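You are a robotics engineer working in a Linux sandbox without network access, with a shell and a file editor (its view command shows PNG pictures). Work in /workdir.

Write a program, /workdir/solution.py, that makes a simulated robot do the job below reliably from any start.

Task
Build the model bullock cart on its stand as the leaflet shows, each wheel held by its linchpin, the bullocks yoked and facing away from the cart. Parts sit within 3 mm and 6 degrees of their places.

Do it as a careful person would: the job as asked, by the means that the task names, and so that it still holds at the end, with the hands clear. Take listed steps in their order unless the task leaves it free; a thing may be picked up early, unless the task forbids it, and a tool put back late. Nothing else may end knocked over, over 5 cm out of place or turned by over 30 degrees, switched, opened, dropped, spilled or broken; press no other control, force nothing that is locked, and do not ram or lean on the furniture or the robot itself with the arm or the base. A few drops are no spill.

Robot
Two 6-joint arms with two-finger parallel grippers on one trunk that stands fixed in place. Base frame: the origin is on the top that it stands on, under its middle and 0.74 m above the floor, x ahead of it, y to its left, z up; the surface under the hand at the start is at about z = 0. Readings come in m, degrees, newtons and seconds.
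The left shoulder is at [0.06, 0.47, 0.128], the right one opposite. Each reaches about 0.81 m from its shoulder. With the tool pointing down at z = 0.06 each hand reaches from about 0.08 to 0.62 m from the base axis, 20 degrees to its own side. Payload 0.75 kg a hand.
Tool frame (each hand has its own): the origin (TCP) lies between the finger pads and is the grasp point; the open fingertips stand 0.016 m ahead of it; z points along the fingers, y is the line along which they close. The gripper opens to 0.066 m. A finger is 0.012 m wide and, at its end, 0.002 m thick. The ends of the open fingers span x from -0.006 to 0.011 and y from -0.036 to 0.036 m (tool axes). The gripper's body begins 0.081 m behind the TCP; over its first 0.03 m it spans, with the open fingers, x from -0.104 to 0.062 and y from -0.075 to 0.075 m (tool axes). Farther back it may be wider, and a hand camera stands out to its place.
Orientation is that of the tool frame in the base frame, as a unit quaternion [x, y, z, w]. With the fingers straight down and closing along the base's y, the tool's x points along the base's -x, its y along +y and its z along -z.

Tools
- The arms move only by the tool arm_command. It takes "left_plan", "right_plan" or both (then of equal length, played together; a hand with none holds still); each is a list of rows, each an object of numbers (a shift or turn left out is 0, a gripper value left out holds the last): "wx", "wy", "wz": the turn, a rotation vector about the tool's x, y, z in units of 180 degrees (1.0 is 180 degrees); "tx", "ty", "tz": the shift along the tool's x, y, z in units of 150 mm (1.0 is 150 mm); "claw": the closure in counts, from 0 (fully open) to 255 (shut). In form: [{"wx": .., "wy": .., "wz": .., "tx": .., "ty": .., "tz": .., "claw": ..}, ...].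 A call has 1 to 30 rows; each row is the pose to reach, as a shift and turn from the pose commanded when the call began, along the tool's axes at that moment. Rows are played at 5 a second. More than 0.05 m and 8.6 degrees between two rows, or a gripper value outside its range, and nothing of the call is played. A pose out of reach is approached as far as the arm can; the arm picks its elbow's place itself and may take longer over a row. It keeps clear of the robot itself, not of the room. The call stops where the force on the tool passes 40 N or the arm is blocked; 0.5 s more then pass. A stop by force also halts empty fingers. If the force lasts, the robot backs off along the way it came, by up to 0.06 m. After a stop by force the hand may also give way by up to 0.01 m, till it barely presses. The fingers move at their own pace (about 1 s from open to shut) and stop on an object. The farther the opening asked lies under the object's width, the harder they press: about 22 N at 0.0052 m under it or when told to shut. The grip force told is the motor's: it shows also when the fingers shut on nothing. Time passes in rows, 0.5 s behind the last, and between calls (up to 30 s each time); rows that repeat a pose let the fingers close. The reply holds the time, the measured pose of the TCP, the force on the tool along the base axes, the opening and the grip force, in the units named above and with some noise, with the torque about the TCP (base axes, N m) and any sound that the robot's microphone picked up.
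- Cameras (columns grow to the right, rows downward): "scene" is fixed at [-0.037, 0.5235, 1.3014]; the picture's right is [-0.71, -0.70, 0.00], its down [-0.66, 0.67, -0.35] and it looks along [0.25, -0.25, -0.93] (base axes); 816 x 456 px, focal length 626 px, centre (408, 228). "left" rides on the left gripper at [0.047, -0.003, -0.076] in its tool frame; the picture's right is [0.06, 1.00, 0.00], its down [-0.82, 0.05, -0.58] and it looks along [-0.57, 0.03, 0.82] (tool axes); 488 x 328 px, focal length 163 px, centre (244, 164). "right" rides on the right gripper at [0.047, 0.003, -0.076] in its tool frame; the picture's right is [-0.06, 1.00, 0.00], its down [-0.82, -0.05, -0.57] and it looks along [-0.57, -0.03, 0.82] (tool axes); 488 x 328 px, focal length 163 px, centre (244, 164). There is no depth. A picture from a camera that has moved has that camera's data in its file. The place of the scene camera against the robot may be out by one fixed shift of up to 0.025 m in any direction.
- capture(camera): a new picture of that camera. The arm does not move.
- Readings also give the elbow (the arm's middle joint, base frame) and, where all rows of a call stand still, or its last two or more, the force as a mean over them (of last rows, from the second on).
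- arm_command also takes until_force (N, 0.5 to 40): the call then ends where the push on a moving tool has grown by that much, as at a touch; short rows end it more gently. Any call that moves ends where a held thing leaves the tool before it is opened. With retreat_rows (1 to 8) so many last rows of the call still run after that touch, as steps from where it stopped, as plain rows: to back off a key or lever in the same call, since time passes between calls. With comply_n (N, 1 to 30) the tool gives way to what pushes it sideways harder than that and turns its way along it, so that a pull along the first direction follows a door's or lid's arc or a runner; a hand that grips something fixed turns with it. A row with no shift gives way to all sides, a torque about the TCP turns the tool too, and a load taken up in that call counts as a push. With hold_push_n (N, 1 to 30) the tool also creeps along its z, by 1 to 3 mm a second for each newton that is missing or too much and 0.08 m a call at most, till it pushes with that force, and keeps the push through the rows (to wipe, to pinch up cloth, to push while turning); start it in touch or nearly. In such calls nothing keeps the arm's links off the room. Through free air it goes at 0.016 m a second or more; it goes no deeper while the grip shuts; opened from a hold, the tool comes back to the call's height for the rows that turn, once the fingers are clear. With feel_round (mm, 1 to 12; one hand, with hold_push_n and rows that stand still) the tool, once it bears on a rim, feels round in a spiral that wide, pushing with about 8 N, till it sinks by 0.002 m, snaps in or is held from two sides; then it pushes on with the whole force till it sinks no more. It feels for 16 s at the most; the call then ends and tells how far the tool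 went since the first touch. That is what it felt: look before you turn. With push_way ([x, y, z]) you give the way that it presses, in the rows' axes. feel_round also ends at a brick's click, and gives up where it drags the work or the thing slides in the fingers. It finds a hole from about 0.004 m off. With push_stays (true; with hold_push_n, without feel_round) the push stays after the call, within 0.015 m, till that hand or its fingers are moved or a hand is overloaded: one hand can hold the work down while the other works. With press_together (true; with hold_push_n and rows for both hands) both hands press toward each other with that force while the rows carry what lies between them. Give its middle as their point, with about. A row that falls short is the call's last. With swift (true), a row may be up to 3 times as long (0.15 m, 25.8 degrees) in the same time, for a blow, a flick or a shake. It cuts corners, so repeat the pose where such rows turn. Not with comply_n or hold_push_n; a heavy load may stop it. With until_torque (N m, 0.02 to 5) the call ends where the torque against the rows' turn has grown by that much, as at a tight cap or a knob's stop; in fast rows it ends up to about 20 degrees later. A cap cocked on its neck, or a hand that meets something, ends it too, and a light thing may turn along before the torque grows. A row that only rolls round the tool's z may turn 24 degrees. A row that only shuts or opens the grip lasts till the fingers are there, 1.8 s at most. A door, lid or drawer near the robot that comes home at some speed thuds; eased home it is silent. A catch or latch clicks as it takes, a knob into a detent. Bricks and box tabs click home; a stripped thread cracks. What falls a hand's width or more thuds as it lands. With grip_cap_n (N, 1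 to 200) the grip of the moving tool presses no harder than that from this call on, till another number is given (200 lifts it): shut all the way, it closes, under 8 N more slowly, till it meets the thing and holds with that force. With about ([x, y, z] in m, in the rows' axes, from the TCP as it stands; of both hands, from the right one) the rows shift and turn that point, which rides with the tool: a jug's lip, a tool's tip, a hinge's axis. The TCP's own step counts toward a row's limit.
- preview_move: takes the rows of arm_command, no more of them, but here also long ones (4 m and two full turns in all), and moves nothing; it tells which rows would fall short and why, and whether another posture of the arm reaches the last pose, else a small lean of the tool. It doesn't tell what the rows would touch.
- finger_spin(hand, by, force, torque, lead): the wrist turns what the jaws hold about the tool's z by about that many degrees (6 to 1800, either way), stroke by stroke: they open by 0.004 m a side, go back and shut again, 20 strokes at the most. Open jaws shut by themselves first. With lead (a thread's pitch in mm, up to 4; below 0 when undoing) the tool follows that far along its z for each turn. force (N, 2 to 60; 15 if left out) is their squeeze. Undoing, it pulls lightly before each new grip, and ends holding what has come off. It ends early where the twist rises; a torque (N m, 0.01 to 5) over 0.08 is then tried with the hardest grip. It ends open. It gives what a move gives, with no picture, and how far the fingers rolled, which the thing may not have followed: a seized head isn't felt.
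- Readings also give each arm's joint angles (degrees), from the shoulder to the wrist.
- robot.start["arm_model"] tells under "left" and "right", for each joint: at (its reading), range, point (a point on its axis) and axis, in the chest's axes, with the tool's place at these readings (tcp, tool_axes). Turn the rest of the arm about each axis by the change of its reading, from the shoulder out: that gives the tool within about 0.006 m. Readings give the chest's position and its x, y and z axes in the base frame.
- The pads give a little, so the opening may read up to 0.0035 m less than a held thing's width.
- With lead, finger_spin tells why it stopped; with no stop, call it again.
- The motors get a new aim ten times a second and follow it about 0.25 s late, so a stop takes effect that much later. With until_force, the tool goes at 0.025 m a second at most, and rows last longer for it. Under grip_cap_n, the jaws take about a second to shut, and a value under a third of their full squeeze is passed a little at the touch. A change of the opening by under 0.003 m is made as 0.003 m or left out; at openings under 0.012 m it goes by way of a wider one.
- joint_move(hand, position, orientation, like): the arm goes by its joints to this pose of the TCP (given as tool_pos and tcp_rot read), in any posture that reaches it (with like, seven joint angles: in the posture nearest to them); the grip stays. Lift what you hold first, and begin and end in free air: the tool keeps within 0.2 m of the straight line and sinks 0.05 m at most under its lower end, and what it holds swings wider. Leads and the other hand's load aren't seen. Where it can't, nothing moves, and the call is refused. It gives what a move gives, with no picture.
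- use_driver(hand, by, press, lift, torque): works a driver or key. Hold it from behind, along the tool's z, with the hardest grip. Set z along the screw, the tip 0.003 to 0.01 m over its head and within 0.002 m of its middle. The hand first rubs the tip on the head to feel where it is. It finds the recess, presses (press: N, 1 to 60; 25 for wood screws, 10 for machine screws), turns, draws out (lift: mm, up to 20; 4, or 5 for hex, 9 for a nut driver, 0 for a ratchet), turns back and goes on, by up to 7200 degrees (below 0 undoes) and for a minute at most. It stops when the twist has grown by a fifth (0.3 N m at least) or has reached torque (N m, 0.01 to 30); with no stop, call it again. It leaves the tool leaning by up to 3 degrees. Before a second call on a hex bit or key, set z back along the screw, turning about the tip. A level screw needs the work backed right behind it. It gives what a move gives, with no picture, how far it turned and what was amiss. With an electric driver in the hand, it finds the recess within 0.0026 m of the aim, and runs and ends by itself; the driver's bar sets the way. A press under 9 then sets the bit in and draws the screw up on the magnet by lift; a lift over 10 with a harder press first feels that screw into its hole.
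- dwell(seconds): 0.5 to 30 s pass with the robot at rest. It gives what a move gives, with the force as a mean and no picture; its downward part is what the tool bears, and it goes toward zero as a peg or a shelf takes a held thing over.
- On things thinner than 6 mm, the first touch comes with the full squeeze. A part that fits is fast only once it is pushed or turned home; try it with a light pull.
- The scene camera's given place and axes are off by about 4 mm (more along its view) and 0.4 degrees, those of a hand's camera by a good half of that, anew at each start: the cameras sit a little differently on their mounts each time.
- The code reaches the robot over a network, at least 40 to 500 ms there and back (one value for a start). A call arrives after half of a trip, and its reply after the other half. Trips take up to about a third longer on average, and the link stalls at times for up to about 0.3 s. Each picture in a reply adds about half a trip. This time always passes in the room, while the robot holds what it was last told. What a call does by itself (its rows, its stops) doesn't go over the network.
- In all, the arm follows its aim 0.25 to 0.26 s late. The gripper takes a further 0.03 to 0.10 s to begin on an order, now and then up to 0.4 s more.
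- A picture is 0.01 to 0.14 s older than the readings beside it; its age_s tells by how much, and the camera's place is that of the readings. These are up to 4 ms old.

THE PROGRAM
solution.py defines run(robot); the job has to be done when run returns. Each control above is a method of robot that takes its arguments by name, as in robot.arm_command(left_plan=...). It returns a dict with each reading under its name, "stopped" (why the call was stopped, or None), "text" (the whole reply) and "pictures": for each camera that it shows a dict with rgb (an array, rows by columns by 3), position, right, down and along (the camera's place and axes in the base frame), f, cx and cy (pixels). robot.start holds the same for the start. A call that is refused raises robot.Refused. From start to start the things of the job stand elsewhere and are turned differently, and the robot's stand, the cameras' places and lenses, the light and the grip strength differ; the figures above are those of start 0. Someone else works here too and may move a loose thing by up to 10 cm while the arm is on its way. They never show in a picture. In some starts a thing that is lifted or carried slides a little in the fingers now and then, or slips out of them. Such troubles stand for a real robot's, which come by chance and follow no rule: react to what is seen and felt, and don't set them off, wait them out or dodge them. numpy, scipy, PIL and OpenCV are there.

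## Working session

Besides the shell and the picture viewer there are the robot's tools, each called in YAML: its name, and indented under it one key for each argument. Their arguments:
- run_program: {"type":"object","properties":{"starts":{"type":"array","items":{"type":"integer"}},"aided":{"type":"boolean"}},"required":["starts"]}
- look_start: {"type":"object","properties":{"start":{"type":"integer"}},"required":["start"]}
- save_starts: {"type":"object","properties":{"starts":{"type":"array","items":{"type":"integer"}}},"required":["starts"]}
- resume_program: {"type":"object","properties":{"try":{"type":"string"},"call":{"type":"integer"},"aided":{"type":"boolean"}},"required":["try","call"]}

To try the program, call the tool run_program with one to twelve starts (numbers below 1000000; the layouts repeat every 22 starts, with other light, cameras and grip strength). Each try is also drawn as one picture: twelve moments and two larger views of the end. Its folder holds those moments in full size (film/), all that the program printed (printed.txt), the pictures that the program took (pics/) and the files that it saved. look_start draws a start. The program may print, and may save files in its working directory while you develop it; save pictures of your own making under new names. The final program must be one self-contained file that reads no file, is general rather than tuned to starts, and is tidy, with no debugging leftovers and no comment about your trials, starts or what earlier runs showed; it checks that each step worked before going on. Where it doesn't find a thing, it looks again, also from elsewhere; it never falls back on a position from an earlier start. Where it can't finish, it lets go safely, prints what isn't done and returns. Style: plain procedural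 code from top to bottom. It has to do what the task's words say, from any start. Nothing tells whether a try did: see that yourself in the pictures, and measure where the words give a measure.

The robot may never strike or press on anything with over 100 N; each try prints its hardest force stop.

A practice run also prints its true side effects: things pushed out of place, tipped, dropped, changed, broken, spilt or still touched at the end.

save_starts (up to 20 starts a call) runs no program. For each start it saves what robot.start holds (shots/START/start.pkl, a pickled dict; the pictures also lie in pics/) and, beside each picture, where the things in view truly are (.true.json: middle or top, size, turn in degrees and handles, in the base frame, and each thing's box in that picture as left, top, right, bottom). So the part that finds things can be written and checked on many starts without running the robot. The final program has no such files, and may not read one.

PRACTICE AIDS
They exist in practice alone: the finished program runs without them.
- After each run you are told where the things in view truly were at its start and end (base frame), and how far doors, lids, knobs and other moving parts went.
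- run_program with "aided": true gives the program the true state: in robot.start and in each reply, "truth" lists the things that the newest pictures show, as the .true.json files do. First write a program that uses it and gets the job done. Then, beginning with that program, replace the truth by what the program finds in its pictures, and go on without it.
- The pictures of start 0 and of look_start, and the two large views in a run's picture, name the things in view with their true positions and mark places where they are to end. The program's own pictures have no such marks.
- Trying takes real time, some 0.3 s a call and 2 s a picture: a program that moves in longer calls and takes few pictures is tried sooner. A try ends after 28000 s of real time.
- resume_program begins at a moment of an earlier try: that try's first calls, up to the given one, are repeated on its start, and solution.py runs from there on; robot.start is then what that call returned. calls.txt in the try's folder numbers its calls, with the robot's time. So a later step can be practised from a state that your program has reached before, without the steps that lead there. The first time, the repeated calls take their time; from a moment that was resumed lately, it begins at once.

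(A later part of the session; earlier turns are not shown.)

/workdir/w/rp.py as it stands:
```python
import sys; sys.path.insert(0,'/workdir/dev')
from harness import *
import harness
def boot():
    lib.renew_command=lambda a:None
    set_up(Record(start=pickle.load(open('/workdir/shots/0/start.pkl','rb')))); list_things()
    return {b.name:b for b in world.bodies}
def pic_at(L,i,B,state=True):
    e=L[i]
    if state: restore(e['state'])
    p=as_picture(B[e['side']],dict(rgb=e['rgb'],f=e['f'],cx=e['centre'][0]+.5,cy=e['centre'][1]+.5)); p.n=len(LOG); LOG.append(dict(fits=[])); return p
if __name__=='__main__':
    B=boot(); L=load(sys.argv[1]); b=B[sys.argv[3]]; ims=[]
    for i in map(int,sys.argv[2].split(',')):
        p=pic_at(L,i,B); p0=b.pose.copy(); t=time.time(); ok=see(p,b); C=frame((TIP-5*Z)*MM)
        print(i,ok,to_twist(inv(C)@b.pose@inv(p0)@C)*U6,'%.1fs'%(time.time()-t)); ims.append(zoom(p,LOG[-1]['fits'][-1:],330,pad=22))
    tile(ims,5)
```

```bash
cd /workdir; cat src/p2_shapes.py dev/harness.py dev/lib.py w/mk.sh w/n.sh w/sub.py
```

```text
# ---------------------------------------------------------------- shapes (millimetres)
# The stand's frame is the cart's: x points from the axle to the bullocks and y to the cart's left.

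SIDES = (1, -1)
AXLE_X, AXLE_Z, PIN_Y = -65, 58, 60
PEGS_X, YOKE_X = (-88, -45), 97.6


def peg(x, radius, foot, top):
    return "brown", lathe([(radius, foot), (radius, top - 2), (radius - 1, top)], (x, 0, 0))


def spindle(side):
    outline = [(5, 34 * side), (5, 65 * side), (2.6, 70 * side)]
    return "steel", lathe(outline, (AXLE_X, 0, AXLE_Z), axis=1, corners=12)


STAND = shape(
    ("grey", box(-135, 135, -80, 80, 2, 16), *[box(41.4, 102.6, 20.4 * s, 43.6 * s, 8, 16) for s in SIDES]),
    ("black", box(-90, -30, -7.2, 7.2, 16, 50)),
    ("brown", box(-100, -20, -18, 18, 50, 68)),
    ("brown", box(-73, -57, -34, 34, 50, 67)),
    *[spindle(s) for s in SIDES], *[peg(x, 3.8, 68, 79.5) for x in PEGS_X])
BOARD = shape(("pine", box(-140, 140, -130, 130, 0, 14)))
LEAFLET = shape(("white", apply(turn(Y, 35.8 * DEG), box(-2, 0, -240, 240, 0, 326))))
WHEEL = shape(
    ("red", lathe([(10.4, -10), (10.4, 10)]), lathe([(5.3, -10), (5.3, 10)])),
    ("tyre", lathe([(40, -4), (40, 4)], corners=48), lathe([(33, -4), (33, 4)], corners=48)),
    ("", lathe([(32, -1.5), (32, 1.5)])))
PIN = shape(
    ("brass", lathe([(0.5, 0), (1.15, 2.2), (1.15, 12.7)])),
    ("brass", lathe([(2.75, 12.7), (2.75, 19.9)])),
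    ("brass", lathe([(2.9, 19.9), (6, 23), (6, 34.1), (3.1, 37.1)])))
DOLL = shape(
    ("green", lathe([(5.8, 0), (7, 1.4), (7, 22.5), (6.5, 25), (3.8, 28.3)])),
    ("skin", egg((0, 0, 32.6), (5.7, 5.9, 5.9), 90)),
    ("green", egg((0, 0, 37.5), (3.6, 6.7, 6.7), 90)))
YOKE = shape(
    ("orange", box(-6.5, 6.5, -50, 50, 0, 10), lathe([(4, 0), (4, 10)])),
    *[("orange", egg((0, 51 * s, 5), (5.5, 5.3, 5.2))) for s in SIDES])
BED = shape(
    ("yellow", box(-125, 0, -28, 28, 0, 12), *[box(-117.8, -32.3, 18.9 * s, 25.1 * s, 4, 12) for s in SIDES],
     *[lathe([(4.7, 0), (4.7, 12)], (x, 0, 0)) for x in PEGS_X], lathe([(7.7, 4), (7.7, 12)], (-14, 0, 0))),
    ("yellow", box(-1, 106.3, -5.9, 5.9, 0.2, 11.9)),
    peg(YOKE_X, 3.5, 12, 26.1))
RAIL = shape(
    ("blue", box(-46.1, 46.1, -2.35, 2.35, 36, 42.7)),
    ("blue", box(-42, 42, -2.35, 2.35, 0.2, 12.1)),
    *[("blue", box(x - 2.9, x + 2.9, -1.8, 1.8, 12.1, 36)) for x in np.linspace(-38.4, 38.4, 7)])


def bullock(coat):
    pieces = [("pink", egg((-8.2, 0, 55.2), (13.1, 13.2, 14.3))),
              ("green", box(-29.8, 29.8, -11, 11, 0.2, 7.4)),
              (coat, egg((-3.9, 0, 51.9), (32.2, 12.6, 16.3))),
              (coat, egg((4.1, 0, 69), (8, 6.1, 8.1))),
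              (coat, egg((26, 0, 60.1), (14.9, 7.6, 11.2))),
              (coat, egg((45.1, 0, 64.1), (11.9, 7.2, 7.9), 35)),
              (coat, rod((-33, 0, 55.7), (-38.7, 0, 44.9), 1.1, 1.1)),
              (coat, rod((-38.7, 0, 44.9), (-37.8, 0, 27.4), 1.1, 1.1))]
    for s in SIDES:
        pieces += [(coat, rod((x, 5.9 * s, 7.4), (x, 6.5 * s, 46), 2.8, 4.4)) for x in (-23.9, 17.4)]
        pieces += [(coat, egg((40.1, 9.6 * s, 66), (1.5, 3.9, 2))),
                   ("orange", rod((41.2, 3 * s, 68.2), (41.1, 8 * s, 76.8), 2.1, 1.6)),
                   ("orange", rod((41.1, 8 * s, 76.8), (42.1, 6 * s, 86), 1.6, 0.6))]
    return shape(*pieces)


# The hand, in the tool's frame. The middle of a fingertip's edge is at TIP.
TIP = np.array([3.7, 0, 15.7])


def finger_ring(z, outer=None):
    back = TIP[2] - z
    near, far, inner, outer = -1.4 - 0.36 * back, 8.9 + 0.19 * back, 0.1 * back - 0.1, outer or 0.8 + 0.48 * back
    return [(near, inner, z), (far, inner, z), (far, outer, z), (near, outer, z)]


FINGER_END = np.array([finger_ring(TIP[2]), finger_ring(-25)])
FINGER_ROOT = [np.array([finger_ring(-25), finger_ring(-42, 25), finger_ring(-58, 25)]),
               lathe([(10, 7.3), (10, 26.5)], (16, 0, -50.5), axis=1, corners=12), box(-19, 18.5, 7.6, 26, -81, -57)]
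PALM = [box(-25, 20, -78, 78, -103, -74), box(-105, -25, -22, 22, -135, -88), box(-32, 32, -32, 32, -200, -103)]
CAMERA_BOX = box(20, 60, -12, 12, -111, -74)


def hand_shape(gap):
    pieces = [("black", FINGER_END)] + [("", rings) for rings in FINGER_ROOT]
    fingers = [(paint, (rings + Y * gap / 2 / MM) * (1, s, 1)) for s in SIDES for paint, rings in pieces]
    return shape(*fingers, *[("", rings) for rings in PALM])


def balls(solids, spacing, radius):
    """Balls (x, y, z, radius) in metres that cover some solids."""
    points = np.vstack([surface_points(rings, spacing) for rings in solids])
    return np.c_[points, np.full(len(points), radius)] * MM


FINGER_BALLS = np.vstack([balls([np.array([finger_ring(TIP[2]), finger_ring(0)])], 3, 0),
                          balls([np.array([finger_ring(0), finger_ring(-25)])], 5, 1.5), balls(FINGER_ROOT, 12, 5)])
PALM_BALLS = balls(PALM + [CAMERA_BOX], 20, 10)
BASE_BALLS = balls([lathe([(105, 0), (105, 7)]), lathe([(75, 7), (75, 80)]), lathe([(50, 80), (50, 180)])], 7, 0)


def hand_balls(gap):
    finger = FINGER_BALLS + (0, gap / 2, 0, 0)
    return np.vstack([finger, finger * (1, -1, 1, 1), PALM_BALLS])


def skin(form):
    """Balls that cover a shape, closer together on its small solids and along its sharp edges."""
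    sharp = form.kind == CREASE
    lines = [np.linspace(a, b, int(norm(a - b) / (2 * MM)), endpoint=False)
             for a, b in zip(form.starts[sharp], form.ends[sharp])]
    faces = [balls([solid.rings / MM], np.clip(solid.radius / MM / 12, 2.5, 7), 0) for solid in form.solids]
    return np.vstack(faces + [np.c_[line, np.zeros(len(line))] for line in lines])
"""development only: logging, truth"""
from lib import *
import lib,os
LOG=[]; T0=time.time(); NPIC=[0]; TRUTH={}
np.set_printoptions(precision=2,suppress=True,linewidth=200)
OUT=open('notes.txt','w') if os.getcwd().startswith('/workdir/runs') else sys.stdout
def note(*a):
    OUT.write(f'[{Rob.calls}] '+' '.join(f'{x:.2f}' if isinstance(x,float) else str(x) for x in a)+'\n'); OUT.flush()
def say(*a): note(*a); print(f'[{Rob.calls}]',*[f'{x:.2f}' if isinstance(x,float) else x for x in a])
class Rob:
    calls=0
    def __init__(s,robot): s.r=robot; s.start=robot.start; s.Refused=robot.Refused; s.keep(robot.start)
    def keep(s,r):
        if r.get('truth'):
            s.truth=r['truth']
            for t in r['truth']: TRUTH.setdefault(t['name'],[]).append(t)
    def __getattr__(s,n):
        if n.startswith('__'): raise AttributeError(n)
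        def f(**kw):
            r=getattr(s.r,n)(**kw); Rob.calls+=1; s.keep(r)
            if n!='capture': s.last=r
            if r.get('stopped') or 'out of reach' in r.get('text',''): note('!!',n,r.get('stopped'),' '.join(l for l in r['text'].split('\n') if not l.startswith(('left_','right_','chest')))[:400])
            return r
        return f
def state():
    return dict(span=world.span,doubt=world.doubt.copy(),bodies={b.name:dict(pose=b.pose.copy(),parent=b.parent and b.parent.name,known=b.known,**({k:np.copy(getattr(b,k)) for k in('joints','offsets','lag','command','gap')} if b.side else {}),
        held=b.held.name if b.side and b.held else None,extra={k:v for k,v in vars(b).items() if k in('done','tries','misses','goal')}) for b in world.bodies})
def restore(S):
    world.doubt=S['doubt'].copy(); world.span=S.get('span',(-1,1)); N={b.name:b for b in world.bodies}
    for n,d in S['bodies'].items():
        b=N[{'left board':'first board','right board':'second board'}.get(n,n)]; b.pose=d['pose'].copy(); b.parent=N.get(d['parent']); b.known=d['known']; vars(b).update(d.get('extra',{}))
        if b.side:
            for k in('joints','offsets','lag','command'): setattr(b,k,d[k].copy())
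            b.gap=float(d['gap']); b.form=hand_shape(b.gap); b.held=N.get(d['held'])
def checkpoint(tag=''):
    pickle.dump(state(),open(f'cp{Rob.calls}.pkl','wb')); note('CHECKPOINT',Rob.calls,tag,'real %.0f'%(time.time()-T0))
_take=lib.take_picture
def take_picture(arm):
    p=_take(arm); p.n=len(LOG)
    with open('rgb.bin','ab') as f: f.write(p.rgb.astype(np.uint8).tobytes())
    LOG.append(dict(call=Rob.calls,side=arm.side,f=p.f,centre=p.centre,state=state(),fits=[],truth=getattr(world.robot,'truth',None)))
    return p
def log_try(b,g,ev): pass
lib.log_try=log_try
def log_fit(p,body,fit,good,extra=0):
    if fit: fit.extra=extra
    if not hasattr(p,'n'): return
    if fit:
        LOG[p.n]['fits'].append(Record(name=body.name,uv=fit.edges.uv.astype(np.float32),good=fit.edges.good,ok=good,text=f'{body.name} n{fit.count} s{fit.support:.2f} m{fit.merit:.2f} e{fit.evidence:.1f} x{getattr(fit,"surprise",0):.0f}'+(' WIDE' if np.any(getattr(fit,'extra',0)) else ''),pose=fit.pose))
        if (body not in world.landmarks and not getattr(body,'done',0) and not body.side) or (not good and fit.count>60) or (good and np.any(fit.extra)): note(f' pic{p.n}',p.arm.side[0],LOG[p.n]['fits'][-1].text,'' if good else 'REJECT')
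    elif body not in world.landmarks and not getattr(body,'done',0) and not body.side: note(f' pic{p.n}',p.arm.side[0],body.name,'not in view')
def save():
    import resource; note('END real %.0f cpu %.0f rss %d MB'%(time.time()-T0,time.process_time(),resource.getrusage(0).ru_maxrss/1e3)); pickle.dump(LOG,open('log.pkl','wb'))
lib.note=note; lib.log_fit=log_fit; lib.take_picture=take_picture
def Rz(d): return turn(Z,d*DEG)
def truth_pose(t):
    n=t['name']; c=np.array(t['centre']); y=t.get('yaw',0); up=t.get('tilt',0)<45; f=t.get('foot_top_z',[0])[0]
    at=lambda R,mid:frame(c-R[:3,:3]@np.array(mid)*MM)@R
    if n=='cart stand': return frame(c*[1,1,0])@Rz(y-90)
    if 'board' in n: return frame(c*[1,1,0])@Rz(y+90)
    if n=='cart leaflet': return frame((c[0]-.0965,c[1],0))@Rz(y+90)
    if n=='cart wheel': return at(Rz(y)@turn(X,np.pi/2) if not up else Rz(y),(0,0,0))
    if n=='brass linchpin': return at(Rz(y) if up else Rz(y)@turn(X,np.pi/2),(0,0,18.5))
    if 'doll' in n: return at(Rz(y),(0,0,20.7))
    if 'bullock' in n: return at(Rz(y-90),(10,0,42.7))
    if n=='cart bed': return at(Rz(y-90),(-9.5,0,13))
    if 'rail' in n: return at(Rz(y+90),(0,0,21.5))
    if 'yoke' in n: return at(Rz(y+90),(0,0,5))
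lib.say=say; lib.checkpoint=checkpoint
NAMES={'cart stand':['stand'],'cart wheel board':['first board'],'cart body board':['second board'],'cart leaflet':['leaflet'],'cart wheel':['left wheel','right wheel'],'brass linchpin':['left linchpin','right linchpin'],'white toy bullock':['white bullock'],'black toy bullock':['black bullock'],'cart bed':['bed'],'cart side rail':['left rail','right rail'],'green peg doll':['doll'],'cart yoke':['yoke']}
def init_truth():
    B={b.name:b for b in world.things}
    for n,T in TRUTH.items():
        for t in sorted(T,key=lambda t:t['centre'][1]):
            free=[B[k] for k in NAMES.get(n,[]) if not B[k].known]
            if free and not any(B[k].known and norm(middle_of(B[k])-t['centre'])<.015 for k in NAMES[n]):
                b=free[0]; put(b,truth_pose(t),spread((2,2,.3),(.05,.05,1)) if b in world.landmarks else spread(1.5,1.5))
def calib():
    init_truth()
    for a,pts in zip(world.arms,([(.33,.2,.02),(.35,.42,.02),(.22,.55,.02),(.2,.36,.02),(.35,.1,.02)],[(.35,-.04,.02),(.35,.12,.02),(.3,-.1,.02)])):
        see(take_picture(a),a,0); park(a.other)
        for p in pts:
            V,c=views_of(a,np.array(p),(.22,.3),10,45); travel(a,V[min(5,len(V)-1)]); look(a); init_truth()
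        set_gap(a,.02); see(take_picture(a),a,0); set_gap(a,.066)
        note(a.side,a.offsets/DEG,to_twist(inv(MOUNTS[a.side])@a.camera.pose)*U6)
    say('unknown',[b.name for b in world.things if not b.known])
def start_no(): return int(os.getcwd().split('start')[-1])
def survey_truth():
    init_truth()
    for a in world.arms: see(take_picture(a),a,0)
    for a,pts in zip(world.arms,([(.38,.2),(.4,.42),(.22,.55),(.22,.35),(.22,.12)],[(.4,-.02),(.36,-.17),(.22,-.08),(.3,.12)])):
        park(a.other)
        for p in pts:
            V,c=views_of(a,np.r_[p,.02],(.26,.31),0,35); travel_to_any(a,V[:5]); look(a); init_truth()
        set_gap(a,.02); see(take_picture(a),a,0); set_gap(a,.066)
    say('unknown',[b.name for b in world.things if not b.known])
def resume(robot,run,call):
    """continue lib.run from a checkpoint of an earlier try"""
    def set_up_(r):
        keep=lib.renew_command; lib.renew_command=lambda a:None
        _set_up(Record(start=pickle.load(open('/workdir/shots/0/start.pkl','rb')))); lib.renew_command=keep; world.robot=r
    def survey_():
        restore(pickle.load(open(f'/workdir/runs/{run}/cp{call}.pkl','rb'))); Rob.calls=call
    lib.set_up=set_up_; lib.survey=survey_; lib.run(Rob(robot))
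_set_up=lib.set_up

def true_tilt(b):
    T=[t for t in getattr(world.robot,'truth',[]) if b.name in NAMES.get(t['name'],[])]
    if not T: return 'TRUE ?'
    t=min(T,key=lambda t:norm(t['centre']-middle_of(b))); return f"TRUE {t.get('tilt')} {t['centre']}"
lib.true_tilt=true_tilt
def reboot(robot,run,call):
    """state of a checkpoint, without running the job"""
    keep=lib.renew_command; lib.renew_command=lambda a:None
    _set_up(Record(start=pickle.load(open('/workdir/shots/0/start.pkl','rb')))); lib.renew_command=keep; world.robot=Rob(robot); list_things()
    restore(pickle.load(open(f'/workdir/runs/{run}/cp{call}.pkl','rb'))); Rob.calls=call
    return {b.name:b for b in world.bodies}
import glob,pickle,sys,time
for _f in sorted(glob.glob('/workdir/src/p*.py')): exec(compile(open(_f).read(),_f,'exec'))
np.set_printoptions(precision=2,suppress=True,linewidth=200)
U6=np.array([1e3,1e3,1e3,57.3,57.3,57.3])
def mkpic(p):
    R=Rotation.from_matrix(np.array([p['right'],p['down'],p['along']],float).T).as_matrix()
    return Record(rgb=p['rgb'].astype(np.float32),light=(p['rgb'].astype(np.float32)/255)**2.2,f=p['f'],centre=np.array([p['cx']-.5,p['cy']-.5]),paints={},given=frame(p['position'],R))
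def draw(pic,EE,s=2,crop=None,text='',r=None):
    im=cv2.resize(pic.rgb[...,::-1].astype(np.uint8),None,fx=s,fy=s,interpolation=cv2.INTER_CUBIC)
    for E in EE:
        for i,p in enumerate(E.uv):
            ok=E.good[i] if hasattr(E,'good') else None
            cv2.circle(im,tuple(int(round(x)) for x in((p+.5)*s-.5)*16),int(16*(r or 0.5+s/8)),(255,255,0) if ok is None else (0,255,0) if ok else (255,0,255),-1,cv2.LINE_AA,4)
    if crop is not None:
        c=[int(max(0,v)*s) for v in crop]; im=im[c[1]:c[3],c[0]:c[2]].copy()
    if im.size==0: im=np.zeros((20,20,3),np.uint8)
    cv2.putText(im,text,(3,14),0,.5,(0,0,0),3); cv2.putText(im,text,(3,14),0,.5,(255,255,255),1)
    return im
def tile(ims,cols,out='/workdir/w/a.png'):
    ims=list(ims); H=max(i.shape[0] for i in ims); W=max(i.shape[1] for i in ims)
    ims=[cv2.copyMakeBorder(i,0,H-i.shape[0],0,W-i.shape[1],0) for i in ims]
    while len(ims)%cols: ims.append(ims[0]*0)
    cv2.imwrite(out,np.vstack([np.hstack(ims[i:i+cols]) for i in range(0,len(ims),cols)]))
def zoom(pic,EE,size=380,text='',pad=8,centre=None):
    uv=np.vstack([E.uv for E in (centre or EE)]); c=(uv.min(0)+uv.max(0))/2; h=np.ptp(uv,axis=0).max()/2+pad; s=size/2/h
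    M=np.array([[s,0,size/2-s*c[0]],[0,s,size/2-s*c[1]]]); im=cv2.warpAffine(pic.rgb[...,::-1].astype(np.uint8),M,(size,size),flags=cv2.INTER_CUBIC)
    for E in EE:
        for i,p in enumerate(E.uv):
            ok=E.good[i] if hasattr(E,'good') else None
            cv2.circle(im,tuple(int(round(x)) for x in(M@[*p,1])*16),16,(255,255,0) if ok is None else (0,255,0) if ok else (255,0,255),-1,cv2.LINE_AA,4)
    cv2.putText(im,text,(3,14),0,.5,(0,0,0),3); cv2.putText(im,text,(3,14),0,.5,(255,255,255),1)
    return im

def load(run):
    d=sorted(glob.glob(f'/workdir/runs/{run}')or glob.glob(f'/workdir/runs/{run}*'))[-1]; L=pickle.load(open(d+'/log.pkl','rb'))
    if L and 'rgb' not in L[0]:
        M=np.memmap(d+'/rgb.bin',np.uint8,'r').reshape(-1,328,488,3)
        for e,m in zip(L,M): e['rgb']=m
    return L
# mk.sh            -> dev wrapper; mk.sh run call -> resume wrapper
if [ -n "$1" ]; then X="resume(robot,'$1',$2)"; else X="lib.run(Rob(robot))"; fi
cat > /workdir/solution.py <<F
import sys; sys.path.insert(0,'/workdir/dev')
from harness import *
def run(robot):
  try: $X
  finally: save()
F
# n.sh run from to [grep -v pattern]
D=/workdir/runs/$1; [ -d $D ] || D=$(ls -d /workdir/runs/$1* | tail -1)
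awk -F'[][]' -v a=$2 -v b=$3 '/^\[/{c=$2} c>=a&&c<=b' $D/notes.txt | grep -v -E "${4:-ZZZ}" | sed 's/np.float64//g; s/  */ /g; s/ (([0-9.]*), ([0-9.]*))//' | cut -c1-${5:-170}
def sub(f,a,b,n=1):
    f=f if '/' in f else __import__('glob').glob('/workdir/src/'+f+'_*.py')[0]
    s=open(f).read(); assert s.count(a)>=1,(f,a); assert n==0 or s.count(a)==1,('many',f,a); open(f,'w').write(s.replace(a,b))
def fn(f,name,new):
    """replace a top-level function (with decorators kept)"""
    import re
    f=__import__('glob').glob('/workdir/src/'+f+'_*.py')[0]; s=open(f).read()
    m=re.search(r'^def '+name+r'\(.*?(?=\n\n\n|\n\Z|\Z)',s,re.S|re.M); assert m,name
    if new.strip(): s=s[:m.start()]+new.strip('\n')+s[m.end():]
    else: s=s[:m.start()].rstrip('\n')+s[m.end():]
    open(f,'w').write(s)
```

```bash
cd /workdir; cat src/p3_edges.py; sh w/n.sh 027_start1 295 330 'settle' 220
```

```text
# ---------------------------------------------------------------- fitting a shape to a picture
# In this part a "pose" is that of a shape in the camera's frame.

CHANCE_MERIT = 0.35

# Ranges of hue (degrees), richness and brightness within which a pixel shows a paint.
# Richness is the saturation, raised toward yellow because glare shifts warm colours that way.
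RED, DARK = ((-10, 12), (0.42, 9), (0.18, 2)), ((-999, 999), (-1, 0.5), (-1, 0.42))
PAINTS = {
    "red": [RED], "black": [DARK], "tyre": [RED, ((-999, 999), (-1, 0.55), (-1, 0.55))],
    "orange": [((10, 31), (0.62, 9), (0.3, 2)), ((17, 36), (0.38, 9), (0.88, 2))],
    "brass": [((23, 63), (0.65, 9), (0.14, 2))],
    "yellow": [((33, 66), (0.7, 9), (0.2, 2))],
    "green": [((85, 150), (0.6, 9), (0.12, 2))],
    "blue": [((210, 255), (0.5, 9), (0.12, 2))],
    "pink": [((-35, -8), (0.35, 9), (0.2, 2))],
    "pine": [((29, 90), (0.17, 0.7), (0.2, 2))],
    "brown": [((13, 34), (0.2, 0.8), (0.12, 2))],
    "white": [((-999, 999), (-1, 0.35), (0.42, 2))],
    "grey": [((-999, 999), (-1, 0.28), (0.15, 2))],
}


@lru_cache(8)
def colour_levels(picture):
    hue, saturation, value = cv2.split(cv2.cvtColor(picture.rgb / 255, cv2.COLOR_RGB2HSV))
    hue = (hue + 80) % 360 - 80
    return hue, saturation * (1 + 0.05 * np.clip(hue - 30, 0, 30)), value


@lru_cache(80)
def likeness(picture, paint, blur):
    """For each pixel, how well its colour suits the paint, from 0 to 1."""
    if blur:
        return cv2.GaussianBlur(likeness(picture, paint, 0), (0, 0), blur)
    best = 0
    for ranges in PAINTS[paint]:
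        like = 1
        for level, (low, high), soft in zip(colour_levels(picture), ranges, (6, 0.18, 0.12)):
            like = like * np.clip(0.5 + np.minimum(level - low, high - level) / soft, 0, 1)
        best = np.maximum(best, like)
    if paint == "brass":
        # A narrow glint beside brass is brass too.
        glint = cv2.morphologyEx(picture.rgb[..., 1], cv2.MORPH_TOPHAT, np.ones((9, 9)))
        best = np.maximum(best, np.clip(glint / 25 - 0.6, 0, 1) * cv2.dilate(best, np.ones((7, 7))))
    return best


@lru_cache(24)
def edge_maps(picture, blur):
    """For eight directions, one below the other, how near each pixel is to an edge that faces that way."""
    if blur:
        grown = cv2.dilate(edge_maps(picture, 0), np.ones((2 * blur - 1, 2 * blur - 1)))
        return cv2.GaussianBlur(grown, (0, 0), 0.7 * blur)
    dx, dy = (cv2.Sobel(picture.rgb, -1, k, 1 - k, scale=0.057) for k in (1, 0))
    xx, xy, yy = (cv2.transform(product, np.ones((1, 3))) for product in (dx * dx, dx * dy, dy * dy))
    peak = cv2.dilate(xx + yy, np.ones((3, 3))) + 1e-3
    ways = np.array([(np.cos(a) ** 2, np.sin(2 * a), np.sin(a) ** 2) for a in np.arange(8) * np.pi / 8], np.float32)
    return np.vstack(np.tensordot(ways, [xx, xy, yy] / peak, 1) ** 2 * np.clip((peak**0.5 - 2) / 6, 0, 1))


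def pixels(picture, points):
    return points[..., :2] / np.maximum(points[..., 2:], 1e-3) * picture.f + picture.centre


def in_frame(picture, uv, border=3):
    return ((uv > border) & (uv < np.array(picture.rgb.shape[1::-1]) - border)).all(-1)


def read_at(image, uv):
    return cv2.remap(image, uv.astype(np.float32), None, cv2.INTER_LINEAR, borderMode=cv2.BORDER_REPLICATE)


def crossing(solid, eye, rays, grown):
    """Where rays enter and leave a solid, as fractions of their length."""
    slope = rays @ solid.normals.T + 1e-13
    at = (solid.offsets + grown - solid.normals @ eye) / slope
    return np.where(slope < 0, at, -9).max(1), np.where(slope > 0, at, 9).min(1)


def hidden(form, pose, points, halo=0.0):
    """Which points lie behind a shape, or within an angle of its outline."""
    eye, rays = -pose[:3, 3] @ pose[:3, :3], points @ pose[:3, :3]
    length, middles = norm(rays, axis=1), form.middles - eye
    distance, ahead = norm(middles, axis=1), unit(rays) @ middles.T
    grown = distance * halo if halo else np.full(len(distance), -0.15 * MM)
    nearest = np.clip(ahead, 0, length[:, None])
    close = distance**2 - 2 * nearest * ahead + nearest**2 < (form.radii + 2 * abs(grown)) ** 2
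    behind = np.zeros(len(points), bool)
    for k in np.flatnonzero(close.any(0)):
        solid, i = form.solids[k], np.flatnonzero(close[:, k] & ~behind)
        enter, leave = crossing(solid, eye, rays[i], grown[k])
        leave = np.minimum(leave, 1 - (0.2 * MM + 3 * max(grown[k], 0)) / length[i])
        hit = (enter < leave) & (leave > 0)
        for hole in solid.holes:
            opens, closes = crossing(hole, eye, rays[i], abs(grown[k]) + 0.01 * MM)
            hit &= (opens > enter) | (closes < leave)
        behind[i[hit]] = True
    return behind


def outline(picture, form, pose, blockers):
    """Points, some pixels apart, along the edges of a shape that the camera sees."""
    step = 1.5 if form.radius < 0.03 else 2.5
    to_eye = -pose[:3, 3] @ pose[:3, :3] - form.starts
    seen_a, seen_b = (to_eye * form.face_a).sum(1) > 0, (to_eye * form.face_b).sum(1) > 0
    rim = seen_a != seen_b
    starts, ends = apply(pose, form.starts), apply(pose, form.ends)
    edge = np.flatnonzero((rim | (form.kind != SMOOTH) & seen_a) & (np.maximum(starts[:, 2], ends[:, 2]) > 0.02))
    a, b = starts[edge], ends[edge]
    cut = a + (b - a) * ((0.02 - a[:, 2:]) / (b[:, 2:] - a[:, 2:] + 1e-12))
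    a, b = np.where(a[:, 2:] < 0.02, cut, a), np.where(b[:, 2:] < 0.02, cut, b)
    run = pixels(picture, b) - pixels(picture, a)
    marks = np.r_[0, np.cumsum(norm(run, axis=1))]
    along = np.arange(step / 2, marks[-1], step)
    i = np.searchsorted(marks, along) - 1
    part = ((along - marks[i]) / (marks[i + 1] - marks[i]))[:, None]
    points = a[i] + (b - a)[i] * part * a[i, 2:] / (part * a[i, 2:] + (1 - part) * b[i, 2:])
    keep = np.flatnonzero(in_frame(picture, pixels(picture, points)))
    keep = keep[~hidden(form, pose, points[keep])]
    for other, where in blockers:
        keep = keep[~hidden(other, where, points[keep], 1.5 / picture.f)]
    points, edge, normal = points[keep], edge[i[keep]], unit(run[i[keep]])[:, ::-1] * (1, -1)
    slope = np.c_[normal, -(normal * points[:, :2]).sum(1) / points[:, 2]] * picture.f / points[:, 2:]
    slope = slope @ pose[:3, :3]
    outward = np.where((slope * (form.face_a + form.face_b)[edge]).sum(1) < 0, -1, 1)[:, None]
    slope = np.c_[slope, np.cross(apply(inv(pose), points), slope)] * outward
    uv, normal, outer = pixels(picture, points), normal * outward, rim[edge]
    beyond = np.c_[(uv + 2 * normal - picture.centre) / picture.f, np.ones(len(uv))]
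    outer[outer] = ~hidden(form, pose, beyond[outer])
    return Record(points=points, uv=uv, normal=normal, slope=slope, rim=rim[edge], outer=outer,
                  paint=form.paint[edge], edge=edge, weight=np.where(outer | (form.kind[edge] == MOUTH), 1, 0.3))


def across(edges, offsets, aside=0.0):
    """Pixel positions on lines across the edges."""
    start = edges.uv + aside * edges.normal[:, ::-1] * (1, -1)
    return start[:, None] + np.asarray(offsets)[:, None] * edges.normal[:, None]


def paint_merit(picture, edges, uv, blur=0):
    """How well the colours on either side of each edge point would suit it at some pixel positions."""
    merit, step = np.full(uv.shape[:2], 0.7), edges.normal[:, None] * (1.5 + 0.6 * blur)
    for paint in PAINTS.keys() & set(edges.paint):
        i = edges.paint == paint
        inside, outside = (read_at(likeness(picture, paint, 0.6 * blur), uv[i] + s * step[i]) for s in (-1, 1))
        merit[i] = np.where(edges.outer[i, None], inside * (1 - 0.9 * outside), 0.8 * np.maximum(inside, outside))
    return merit


def merits(picture, edges, poses, blur):
    """How well an outline lies on the picture after each of some motions in the camera's frame."""
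    uv = pixels(picture, np.einsum("kij,nj->nki", poses[:, :3, :3], edges.points, optimize=True) + poses[:, :3, 3])
    layer = np.rint(np.arctan2(*edges.normal.T[::-1]) / np.pi * 8) % 8
    sharp = read_at(edge_maps(picture, blur), uv + np.outer(layer, (0, len(picture.rgb)))[:, None])
    colour = paint_merit(picture, edges, uv, blur)
    merit = np.where(in_frame(picture, uv, 0), 0.3 * sharp + 0.4 * sharp * colour + 0.3 * colour, 0.3)
    return np.average(merit, 0, edges.weight)


def motions(pose, about, twists):
    """Twists of a shape about one of its points, as motions in the camera's frame."""
    moves = np.tile(frame(), (len(twists), 1, 1))
    moves[:, :3, :3], moves[:, :3, 3] = Rotation.from_rotvec(twists[:, 3:]).as_matrix(), twists[:, :3]
    return pose @ frame(about) @ moves @ inv(pose @ frame(about))


def thinned(edges, count):
    step = len(edges.uv) // count + 1
    return Record(**{name: column[::step] for name, column in vars(edges).items()})


def rough_fits(picture, form, pose, doubt, blockers):
    """A few poses within the doubt that suit the picture, from a search that narrows step by step."""
    carry, chance = adjoint(frame(-form.middle)), np.random.default_rng(0)
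    root = np.linalg.cholesky(carry @ doubt @ carry.T + 1e-14 * np.eye(6))
    first = outline(picture, form, pose, blockers)
    to_pixels = first.slope @ inv(carry) @ root
    wide = np.percentile(norm(to_pixels, axis=1), 75)
    leaders, size = [np.zeros(6)], 1.15
    for stage in range(int(np.clip(np.log2(wide + 0.1) + 2, 2, 6))):
        blur, found = int(np.clip(size * wide / 5, 1, 5)), []
        for leader in leaders:
            start = motions(pose, form.middle, leader[None] @ root.T)[0]
            edges = outline(picture, form, start @ pose, blockers) if stage else first
            if len(edges.uv) < 8:
                continue
            share, edges = min(edges.weight.sum() / first.weight.sum(), 1.25), thinned(edges, 110)
            tries = leader + chance.normal(size=(240 if stage else 1500, 6)) * size
            for _ in range(2):
                moves = motions(pose, form.middle, tries @ root.T) @ inv(start)
                score = 70 * share * (merits(picture, edges, moves, blur) - CHANCE_MERIT) - 0.5 * (tries**2).sum(1)
                order = np.argsort(-score)[:len(tries) // 20]
                found += zip(score[order], tries[order])
                tries = np.repeat(tries[order], 12, 0) + chance.normal(size=(12 * len(order), 6)) * size * 0.35
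        leaders = []
        for _, candidate in sorted(found, key=lambda pair: -pair[0]):
            if all(np.std(to_pixels @ (candidate - other)) > max(0.35 * size * wide, 1) for other in leaders):
                leaders.append(candidate)
            if len(leaders) >= (5 if size * wide > 4 else 3):
                break
        size *= 0.5
    return [move @ pose for move in motions(pose, form.middle, np.reshape(leaders, (-1, 6)) @ root.T)]


def match_edges(picture, edges, reach):
    """For each edge point, how far off the picture's edge is and how far that can be trusted."""
    offsets = np.arange(-reach - 1, reach + 1.01, 0.25)
    light = sum(read_at(picture.light, across(edges, offsets, aside)) for aside in (-1, 0, 1)) / 3
    change = norm((light[:, 4:] - light[:, :-4]) * 116 * (light.mean(1, keepdims=True) + 0.004) ** -0.55, axis=2)
    offsets, before, here, after = offsets[3:-3], change[:, :-2], change[:, 1:-1], change[:, 2:]
    colour = 0.4 + 0.6 * paint_merit(picture, edges, across(edges, offsets))
    merit = ((here >= before) & (here > after)) * np.minimum(here, 25) ** 0.7 * colour * np.exp(-((offsets / reach) ** 2))
    at = np.arange(len(merit)), merit.argmax(1)
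    bend = np.minimum(before[at] - 2 * here[at] + after[at], -1e-6)
    trust = np.clip((here[at] - 3) / 9, 0, 1) * (merit[at] > 0)
    return offsets[at[1]] + 0.125 * (before[at] - after[at]) / bend, trust, colour[at]


def crowded(edges):
    """Edge points with a second edge so close beside them that the two blur into one."""
    i, j = cKDTree(edges.uv).query_pairs(3, output_type="ndarray").T
    apart = abs(((edges.uv[i] - edges.uv[j]) * edges.normal[i]).sum(1))
    twin = (abs((edges.normal[i] * edges.normal[j]).sum(1)) > 0.93) & (apart > 0.5) & (apart < 2.3)
    return np.isin(np.arange(len(edges.uv)), np.r_[i[twin], j[twin]])


def fine_fit(picture, form, pose, expected, doubt, blockers):
    """Least-squares fit of the edges: the pose, its normal equations and how well it is borne out."""
    prior = np.diag(np.full(7, 1 / 0.25**2))
    prior[:6, :6] = inv(doubt + 1e-14 * np.eye(6))
    for reach in (3.5, 2.2, 1.5):
        edges = outline(picture, form, pose, blockers)
        if len(edges.uv) < 12:
            return None
        error, trust, colour = match_edges(picture, edges, reach)
        base = trust * colour * np.where(crowded(edges), 0.3, 2) * np.where(edges.rim, 1, 0.5)
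        # The seventh unknown is how much fatter the outline looks than it is.
        slope, step = np.c_[edges.slope, edges.rim], np.zeros(7)
        pull = prior @ np.r_[to_twist(inv(expected) @ pose), 0]
        for scale in np.array([2, 1.4, 1, 1]) * reach / 3.2:
            weighted = slope.T * base / (1 + ((error - slope @ step) / scale) ** 2) ** 2
            step = np.linalg.solve(weighted @ slope + prior, weighted @ error - pull)
        anchor, pose = pose, pose @ from_twist(step[:6])
    matrix, vector = weighted @ slope, weighted @ error
    share = matrix[:6, 6] / (matrix[6, 6] + prior[6, 6])
    edges.good = (trust > 0.25) & (abs(error - slope @ step) < 0.8)
    colour = paint_merit(picture, edges, edges.uv[:, None])[:, 0]
    close = np.minimum(2 * trust, 1) / (1 + ((error - slope @ step) / 0.7) ** 4)
    return Record(pose=pose, anchor=anchor, edges=edges, count=int(edges.good.sum()),
                  matrix=matrix[:6, :6] - np.outer(share, matrix[6, :6]), vector=vector[:6] - share * vector[6],
                  support=np.average(edges.good, weights=edges.weight),
                  merit=np.average(0.4 * close + 0.4 * close * colour + 0.2 * colour, weights=edges.weight))
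[295] pic112 l right linchpin n61 s0.93 m0.85 e2.9 x2 
[296] plan right linchpin left 2 rank 0 86 0.65 2.64 0 [-0.25 -0.05 -0.97]
[299] pic113 l right linchpin n32 s0.94 m0.77 e1.4 x1 
[301] pic114 l right linchpin n40 s1.00 m0.84 e2.1 x1 
[305] pic115 l second board n297 s0.99 m0.55 e1.9 x0 WIDE 
[305] pic115 l right linchpin n49 s1.00 m0.78 e2.0 x0 
[305] at grip [ 0.45 -0.22 -0.67 -0.01 0.11 0.08]
[306] gap 11.60 11.50
[308] pic116 l second board n174 s0.63 m0.44 e0.4 x1 WIDE 
[308] pic116 l right linchpin n51 s0.91 m0.72 e1.8 x18 
[308] SLID right linchpin [-1.77 -0.22 -8.76 -0.5 6.15 -0.48] [-0.27 0.01 0.96]
[308] lifted [ 3.37 0.14 8.42 0.58 -5.92 0.68] 10.70
[308] CHECKPOINT 308 right linchpin real 714
[308] held inf inf 0 0
[308] no way to seat the right linchpin
[308] CHECKPOINT 308 right linchpin real 715
[308] held inf inf 0 0
[308] no way to seat the right linchpin
[308] CHECKPOINT 308 right linchpin real 715
[308] held inf inf 0 0
[308] no way to seat the right linchpin
[313] CHECKPOINT 313 right linchpin real 724
[313] looking for right linchpin
[313] identify right linchpin False [] 
[315] identify right linchpin False [1.59] [402.48 492.79 27.27]
[317] identify right linchpin True [2.06 1.59] [403.32 491.68 20.26]
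[317] views left right linchpin 45 45 17.81
[319] pic119 l right linchpin n45 s1.00 m0.83 e2.2 x0 
[319] plan right linchpin left 2 rank 0 87 0.70 2.69 0 [-0.19 -0.17 -0.97]
[322] pic120 l right linchpin n36 s1.00 m0.84 e1.9 x0 
[324] pic121 l right linchpin n39 s1.00 m0.87 e2.2 x0 
[328] pic122 l right linchpin n47 s0.94 m0.74 e1.8 x0 
[328] at grip [ 0.27 -0.2 0.71 0.31 -0.1 0.62]
[329] gap 10.80 11.50
```

```bash
cd /workdir; sed -n 300,330p runs/027_start1/calls.txt | cut -c1-220; ls runs/027_start1 | head -30; du -sh runs; df -h /workdir | tail -1; nproc; free -m
```

```text
300 583.4 s arm_command
301 583.5 s capture
302 586.9 s arm_command
303 590.3 s arm_command
304 593.7 s arm_command
305 593.8 s capture
306 595.4 s arm_command
307 597.6 s arm_command
308 597.7 s capture
309 602.2 s arm_command
310 605.4 s arm_command
311 606.8 s arm_command
312 608.4 s arm_command
313 610.8 s arm_command
314 612.4 s arm_command
315 612.4 s capture
316 615.1 s arm_command
317 615.2 s capture
318 618.3 s arm_command
319 618.4 s capture
320 620.8 s arm_command
321 622.6 s arm_command
322 622.7 s capture
323 625.5 s arm_command
324 625.6 s capture
325 629.0 s arm_command
326 632.5 s arm_command
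327 636.0 s arm_command
328 636.1 s capture
329 637.9 s arm_command
330 640.1 s arm_command
calls.txt
cp105.pkl
cp113.pkl
cp126.pkl
cp137.pkl
cp148.pkl
cp161.pkl
cp177.pkl
cp197.pkl
cp213.pkl
cp293.pkl
cp308.pkl
cp313.pkl
cp331.pkl
cp344.pkl
cp380.pkl
cp383.pkl
cp405.pkl
cp434.pkl
cp447.pkl
cp452.pkl
cp472.pkl
cp474.pkl
cp476.pkl
cp478.pkl
cp491.pkl
cp50.pkl
cp507.pkl
cp62.pkl
cp71.pkl
3.5G	runs
/dev/vda        252G  5.5G   76G   7% /
2
               total        used        free      shared  buff/cache   available
Mem:            3984         352        3148          13         718        3632
Swap:              0           0           0
```

```bash
cd /workdir; sh w/n.sh 027_start1 329 452 'settle|views' 200 | head -120; cat w/t.py w/mv.py w/v.py
```

```text
[329] gap 10.80 11.50
[331] pic123 l right linchpin n37 s0.93 m0.78 e1.7 x2 
[331] lifted [-1.82 0.12 0.46 -0.05 4.07 0.82] 10.70
[331] CHECKPOINT 331 right linchpin real 740
[331] looking for second board
[331] identify second board False [] 
[331] identify second board False [] 
[331] identify second board False [] 
[331] identify second board False [] 
[331] identify second board False [] 
[331] identify second board False [] 
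[331] identify second board False [] 
[331] identify second board False [] 
[332] !! arm_command stopped in row 3 (left hand): the held thing left the tool; the commanded pose is now the measured one t: 642.6 left joints allow a turn about the tool's z of: [200.0, -140.0] sto
[333] identify second board False [] 
[337] identify second board False [1.9] [454.74 351.83 7.01]
[337] identify second board False [1.9] [454.74 351.83 7.01]
[337] identify second board False [1.9] [454.74 351.83 7.01]
[337] identify second board False [1.9] [454.74 351.83 7.01]
[337] identify second board False [1.9] [454.74 351.83 7.01]
[337] identify second board False [1.9] [454.74 351.83 7.01]
[339] identify second board True [1.9 1.46] [454.8 351.44 7.03]
[341] pic126 r stand n168 s0.91 m0.83 e4.6 x19 WIDE 
[341] seat left 2.33 [-0. -0.33 -0.95]
[344] the right linchpin has slipped out of the fingers
[344] CHECKPOINT 344 right linchpin real 752
[344] looking for right linchpin
[344] identify right linchpin False [] 
[346] identify right linchpin False [0.45] [373.21 -27.11 16.57]
[350] identify right linchpin False [ 0.31 -0.4 ] [354.08 -22.34 29.45]
[354] identify right linchpin False [ 0.22 0.12 -0.13] [373.51 -23.29 26.61]
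[356] identify right linchpin False [ 0.22 0.12 -0.13] [373.51 -23.29 26.61]
[360] identify right linchpin False [-0.15] [360.23 263.46 16.38]
[364] identify right linchpin False [1.62] [392.75 485.72 24.75]
[366] identify right linchpin True [2.13 2.07] [394.63 491.51 19.52]
[368] pic134 l right linchpin n45 s1.00 m0.90 e2.7 x0 
[368] plan right linchpin left 2 rank 0 87 0.73 2.72 0 [-0.18 -0.17 -0.97]
[371] pic135 l right linchpin n36 s1.00 m0.84 e2.0 x0 
[373] pic136 l right linchpin n40 s1.00 m0.81 e1.9 x0 
[377] pic137 l right linchpin n47 s0.96 m0.76 e1.8 x0 
[377] at grip [-0.65 -0.43 0.38 -0.26 0.2 0.66]
[378] gap 10.70 11.50
[380] pic138 l second board n74 s0.96 m0.52 e0.5 x5 WIDE 
[380] pic138 l right linchpin n32 s0.82 m0.77 e1.6 x6 
[380] SLID right linchpin [ 2.92 0.11 2.42 -0.51 -0.93 0.29] [-0.27 -0. 0.96]
[380] lifted [-3.79 0.2 -2. 0.14 1.24 0.88] 10.80
[380] CHECKPOINT 380 right linchpin real 789
[380] seat left 1.45 [-0.07 -0.27 -0.96]
[381] !! arm_command stopped in row 2 (left hand): the held thing left the tool; the commanded pose is now the measured one t: 739.5 left joints allow a turn about the tool's z of: [200.0, -140.0] sto
[383] the right linchpin has slipped out of the fingers
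[383] CHECKPOINT 383 right linchpin real 792
[383] looking for right linchpin
[383] identify right linchpin False [] 
[385] identify right linchpin False [0.44] [230.34 21.78 29.25]
[387] identify right linchpin False [0.44 0.11] [225.4 18.84 15.75]
[389] identify right linchpin True [ 1.08 0.82 -0.26] [225.64 16.08 27.55]
[391] pic142 l first board n63 s0.66 m0.37 e-0.8 x5 WIDE REJECT
[391] pic142 l right linchpin n37 s0.72 m0.56 e0.5 x1 WIDE 
[391] plan right linchpin left 2 rank 0 90 1.14 3.13 0 [-0.13 -0.23 -0.96]
[394] pic143 l first board n71 s0.85 m0.54 e0.7 x5 WIDE 
[394] pic143 l right linchpin n29 s0.81 m0.61 e0.6 x1 
[396] pic144 l right linchpin n33 s0.85 m0.63 e0.7 x0 WIDE 
[402] pic145 l right linchpin n35 s0.73 m0.52 e0.2 x1 
[402] at grip [-0.22 -0.24 -1.07 0.78 -0.32 -0.6 ]
[403] gap 6.00 11.50
[405] the fingers missed the right linchpin
[405] CHECKPOINT 405 right linchpin real 816
[407] pic146 l right linchpin n30 s0.70 m0.50 e-0.0 x3 
[407] plan right linchpin left 2 rank 0 29 2.07 4.07 0 [ 0.08 0.17 -0.98]
[411] pic147 l first board n144 s1.00 m0.65 e2.6 x2 WIDE 
[411] pic147 l right linchpin n17 s0.77 m0.53 e-0.2 x1 WIDE 
[413] pic148 l right linchpin n19 s0.76 m0.58 e0.2 x1 WIDE 
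[419] pic149 l right linchpin n23 s0.79 m0.68 e0.8 x1 WIDE 
[425] pic150 l right linchpin n31 s0.74 m0.57 e0.4 x6 WIDE 
[431] pic151 l right linchpin n31 s0.76 m0.41 e-0.6 x7 WIDE REJECT
[431] at grip [-0.97 0.32 -1.2 -0.14 -0.15 -0.09]
[432] gap 6.40 11.50
[434] the fingers missed the right linchpin
[434] CHECKPOINT 434 right linchpin real 845
[436] pic152 l right linchpin n27 s0.61 m0.46 e-0.3 x0 REJECT
[438] pic153 l right linchpin n21 s0.66 m0.50 e-0.2 x9 
[438] plan right linchpin left 2 rank 0 9 3.60 5.60 2 [-0.35 -0.03 -0.93]
[441] pic154 l right linchpin n25 s0.78 m0.60 e0.4 x2 
[443] pic155 l right linchpin n27 s0.82 m0.62 e0.6 x1 WIDE 
[447] something is in the way of the left hand
[447] CHECKPOINT 447 right linchpin real 860
[449] pic156 l stand n86 s0.89 m0.66 e1.9 x10 WIDE 
[449] pic156 l right linchpin n38 s0.70 m0.54 e0.4 x3 WIDE 
[449] plan right linchpin left 7 rank 0 81 2.21 4.63 2 [-0.27 -0.07 -0.96]
[452] pic157 l stand n228 s0.93 m0.78 e4.6 x10 WIDE 
[452] pic157 l right linchpin n31 s0.54 m0.37 e-0.9 x2 WIDE REJECT
[452] the right linchpin is not where it was
[452] CHECKPOINT 452 right linchpin real 867
# t.py run from to truthname estname: true vs estimated (state before each picture)
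import sys; sys.path.insert(0,'/workdir/w')
from rp import *
B=boot(); L=load(sys.argv[1]); b=B[sys.argv[4]]; tn=[k for k,v in NAMES.items() if b.name in v][0]
for i in range(int(sys.argv[2]),min(int(sys.argv[3])+1,len(L)-1)):
    restore(L[i+1]['state'])
    for a in world.arms: a.joints=L[i]['state']['bodies'][a.name]['joints']
    T=[t for t in L[i]['truth'] or [] if t['name']==tn]; S=[t for t in L[i]['truth'] or [] if t['name']=='cart stand']
    m=middle_of(b)
    if S: m=m+(np.array(S[0]['centre'])-middle_of(world.stand))*(1,1,0)
    if T:
        t=min(T,key=lambda t:norm(t['centre']-m)); print(i,L[i]['call'],L[i]['side'][0],'true',t['centre'],'tilt',t.get('tilt'),'yaw',t.get('yaw'),'| est-true',np.round((m-t['centre'])/MM,1),'tilt %.0f'%(np.arccos(place_of(b)[2,2])/DEG))
# mv.py run [names]: when did things truly move
import sys; sys.path.insert(0,'/workdir/w')
from rp import *
L=load(sys.argv[1]); last={}
for i,e in enumerate(L):
    for t in e['truth'] or []:
        if any(k in t['name'] for k in (sys.argv[2:] or ['board','stand','leaflet'])):
            v=(t['centre'],t.get('yaw'),t.get('tilt'))
            if t['name'] not in last or norm(np.subtract(v[0],last[t['name']][0]))>.0005 or v[1:]!=last[t['name']][1:]: print(i,e['call'],t['name'],v); last[t['name']]=v
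# v.py run idx,idx,a-b [size] [cols] [name to zoom on|-] 
import sys; sys.path.insert(0,'/workdir/dev')
from lib import *
L=load(sys.argv[1])
I=[]
for s in sys.argv[2].split(','):
    I+=list(range(int(s.split('-')[0]),int(s.split('-')[1])+1)) if '-' in s else [int(s)]
size=float(sys.argv[3]) if len(sys.argv)>3 else 1; cols=int(sys.argv[4]) if len(sys.argv)>4 else 3; name=sys.argv[5] if len(sys.argv)>5 else '-'; bare=len(sys.argv)>6
ims=[]
for i in I:
    if i>=len(L): continue
    e=L[i]; p=Record(rgb=e['rgb']); F=e['fits']
    if name=='-': ims.append(draw(p,[] if bare else F,size,text=f"{i} {e['side'][0]} "+' '.join(f.name[:6]+('' if f.ok else '!') for f in F)))
    else:
        C=[f for f in F if name in f.name]
        if C: ims.append(zoom(p,[] if bare else F,int(size),f"{i} {e['side'][0]} "+C[-1].text,pad=22,centre=C[-1:]))
tile(ims,cols)
```

```bash
cd /workdir; python3 w/mv.py 027_start1 | head -30; python3 w/v.py 027_start1 115,116,117,119,123,124,126,127,138 1 3 -
```

```text
0 4 cart stand ([0.306, 0.19, 0.04], -95.0, 0)
0 4 cart body board ([0.329, -0.057, 0.011], -94.0, 0)
0 4 cart leaflet ([0.603, 0.222, 0.133], -92.0, 0)
0 4 cart wheel board ([0.345, 0.45, 0.007], -90.0, 0)
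29 70 narrow lead board ([0.355, -0.455, 0.007], -90.0, 0)
116 308 cart wheel board ([0.341, 0.449, 0.027], -91.0, 8)
117 315 cart stand ([0.288, 0.164, 0.04], -105.0, 0)
117 315 cart wheel board ([0.459, 0.354, 0.007], -127.0, 0)
123 331 cart wheel board ([0.456, 0.356, 0.017], -127.0, 4)
124 337 cart body board ([0.323, -0.072, 0.011], -96.0, 0)
124 337 cart wheel board ([0.455, 0.354, 0.007], -125.0, 0)
125 339 cart leaflet ([0.654, 0.041, 0.133], -90.0, 0)
138 380 cart wheel board ([0.451, 0.355, 0.017], -124.0, 4)
139 385 cart wheel board ([0.453, 0.355, 0.007], -125.0, 0)
```

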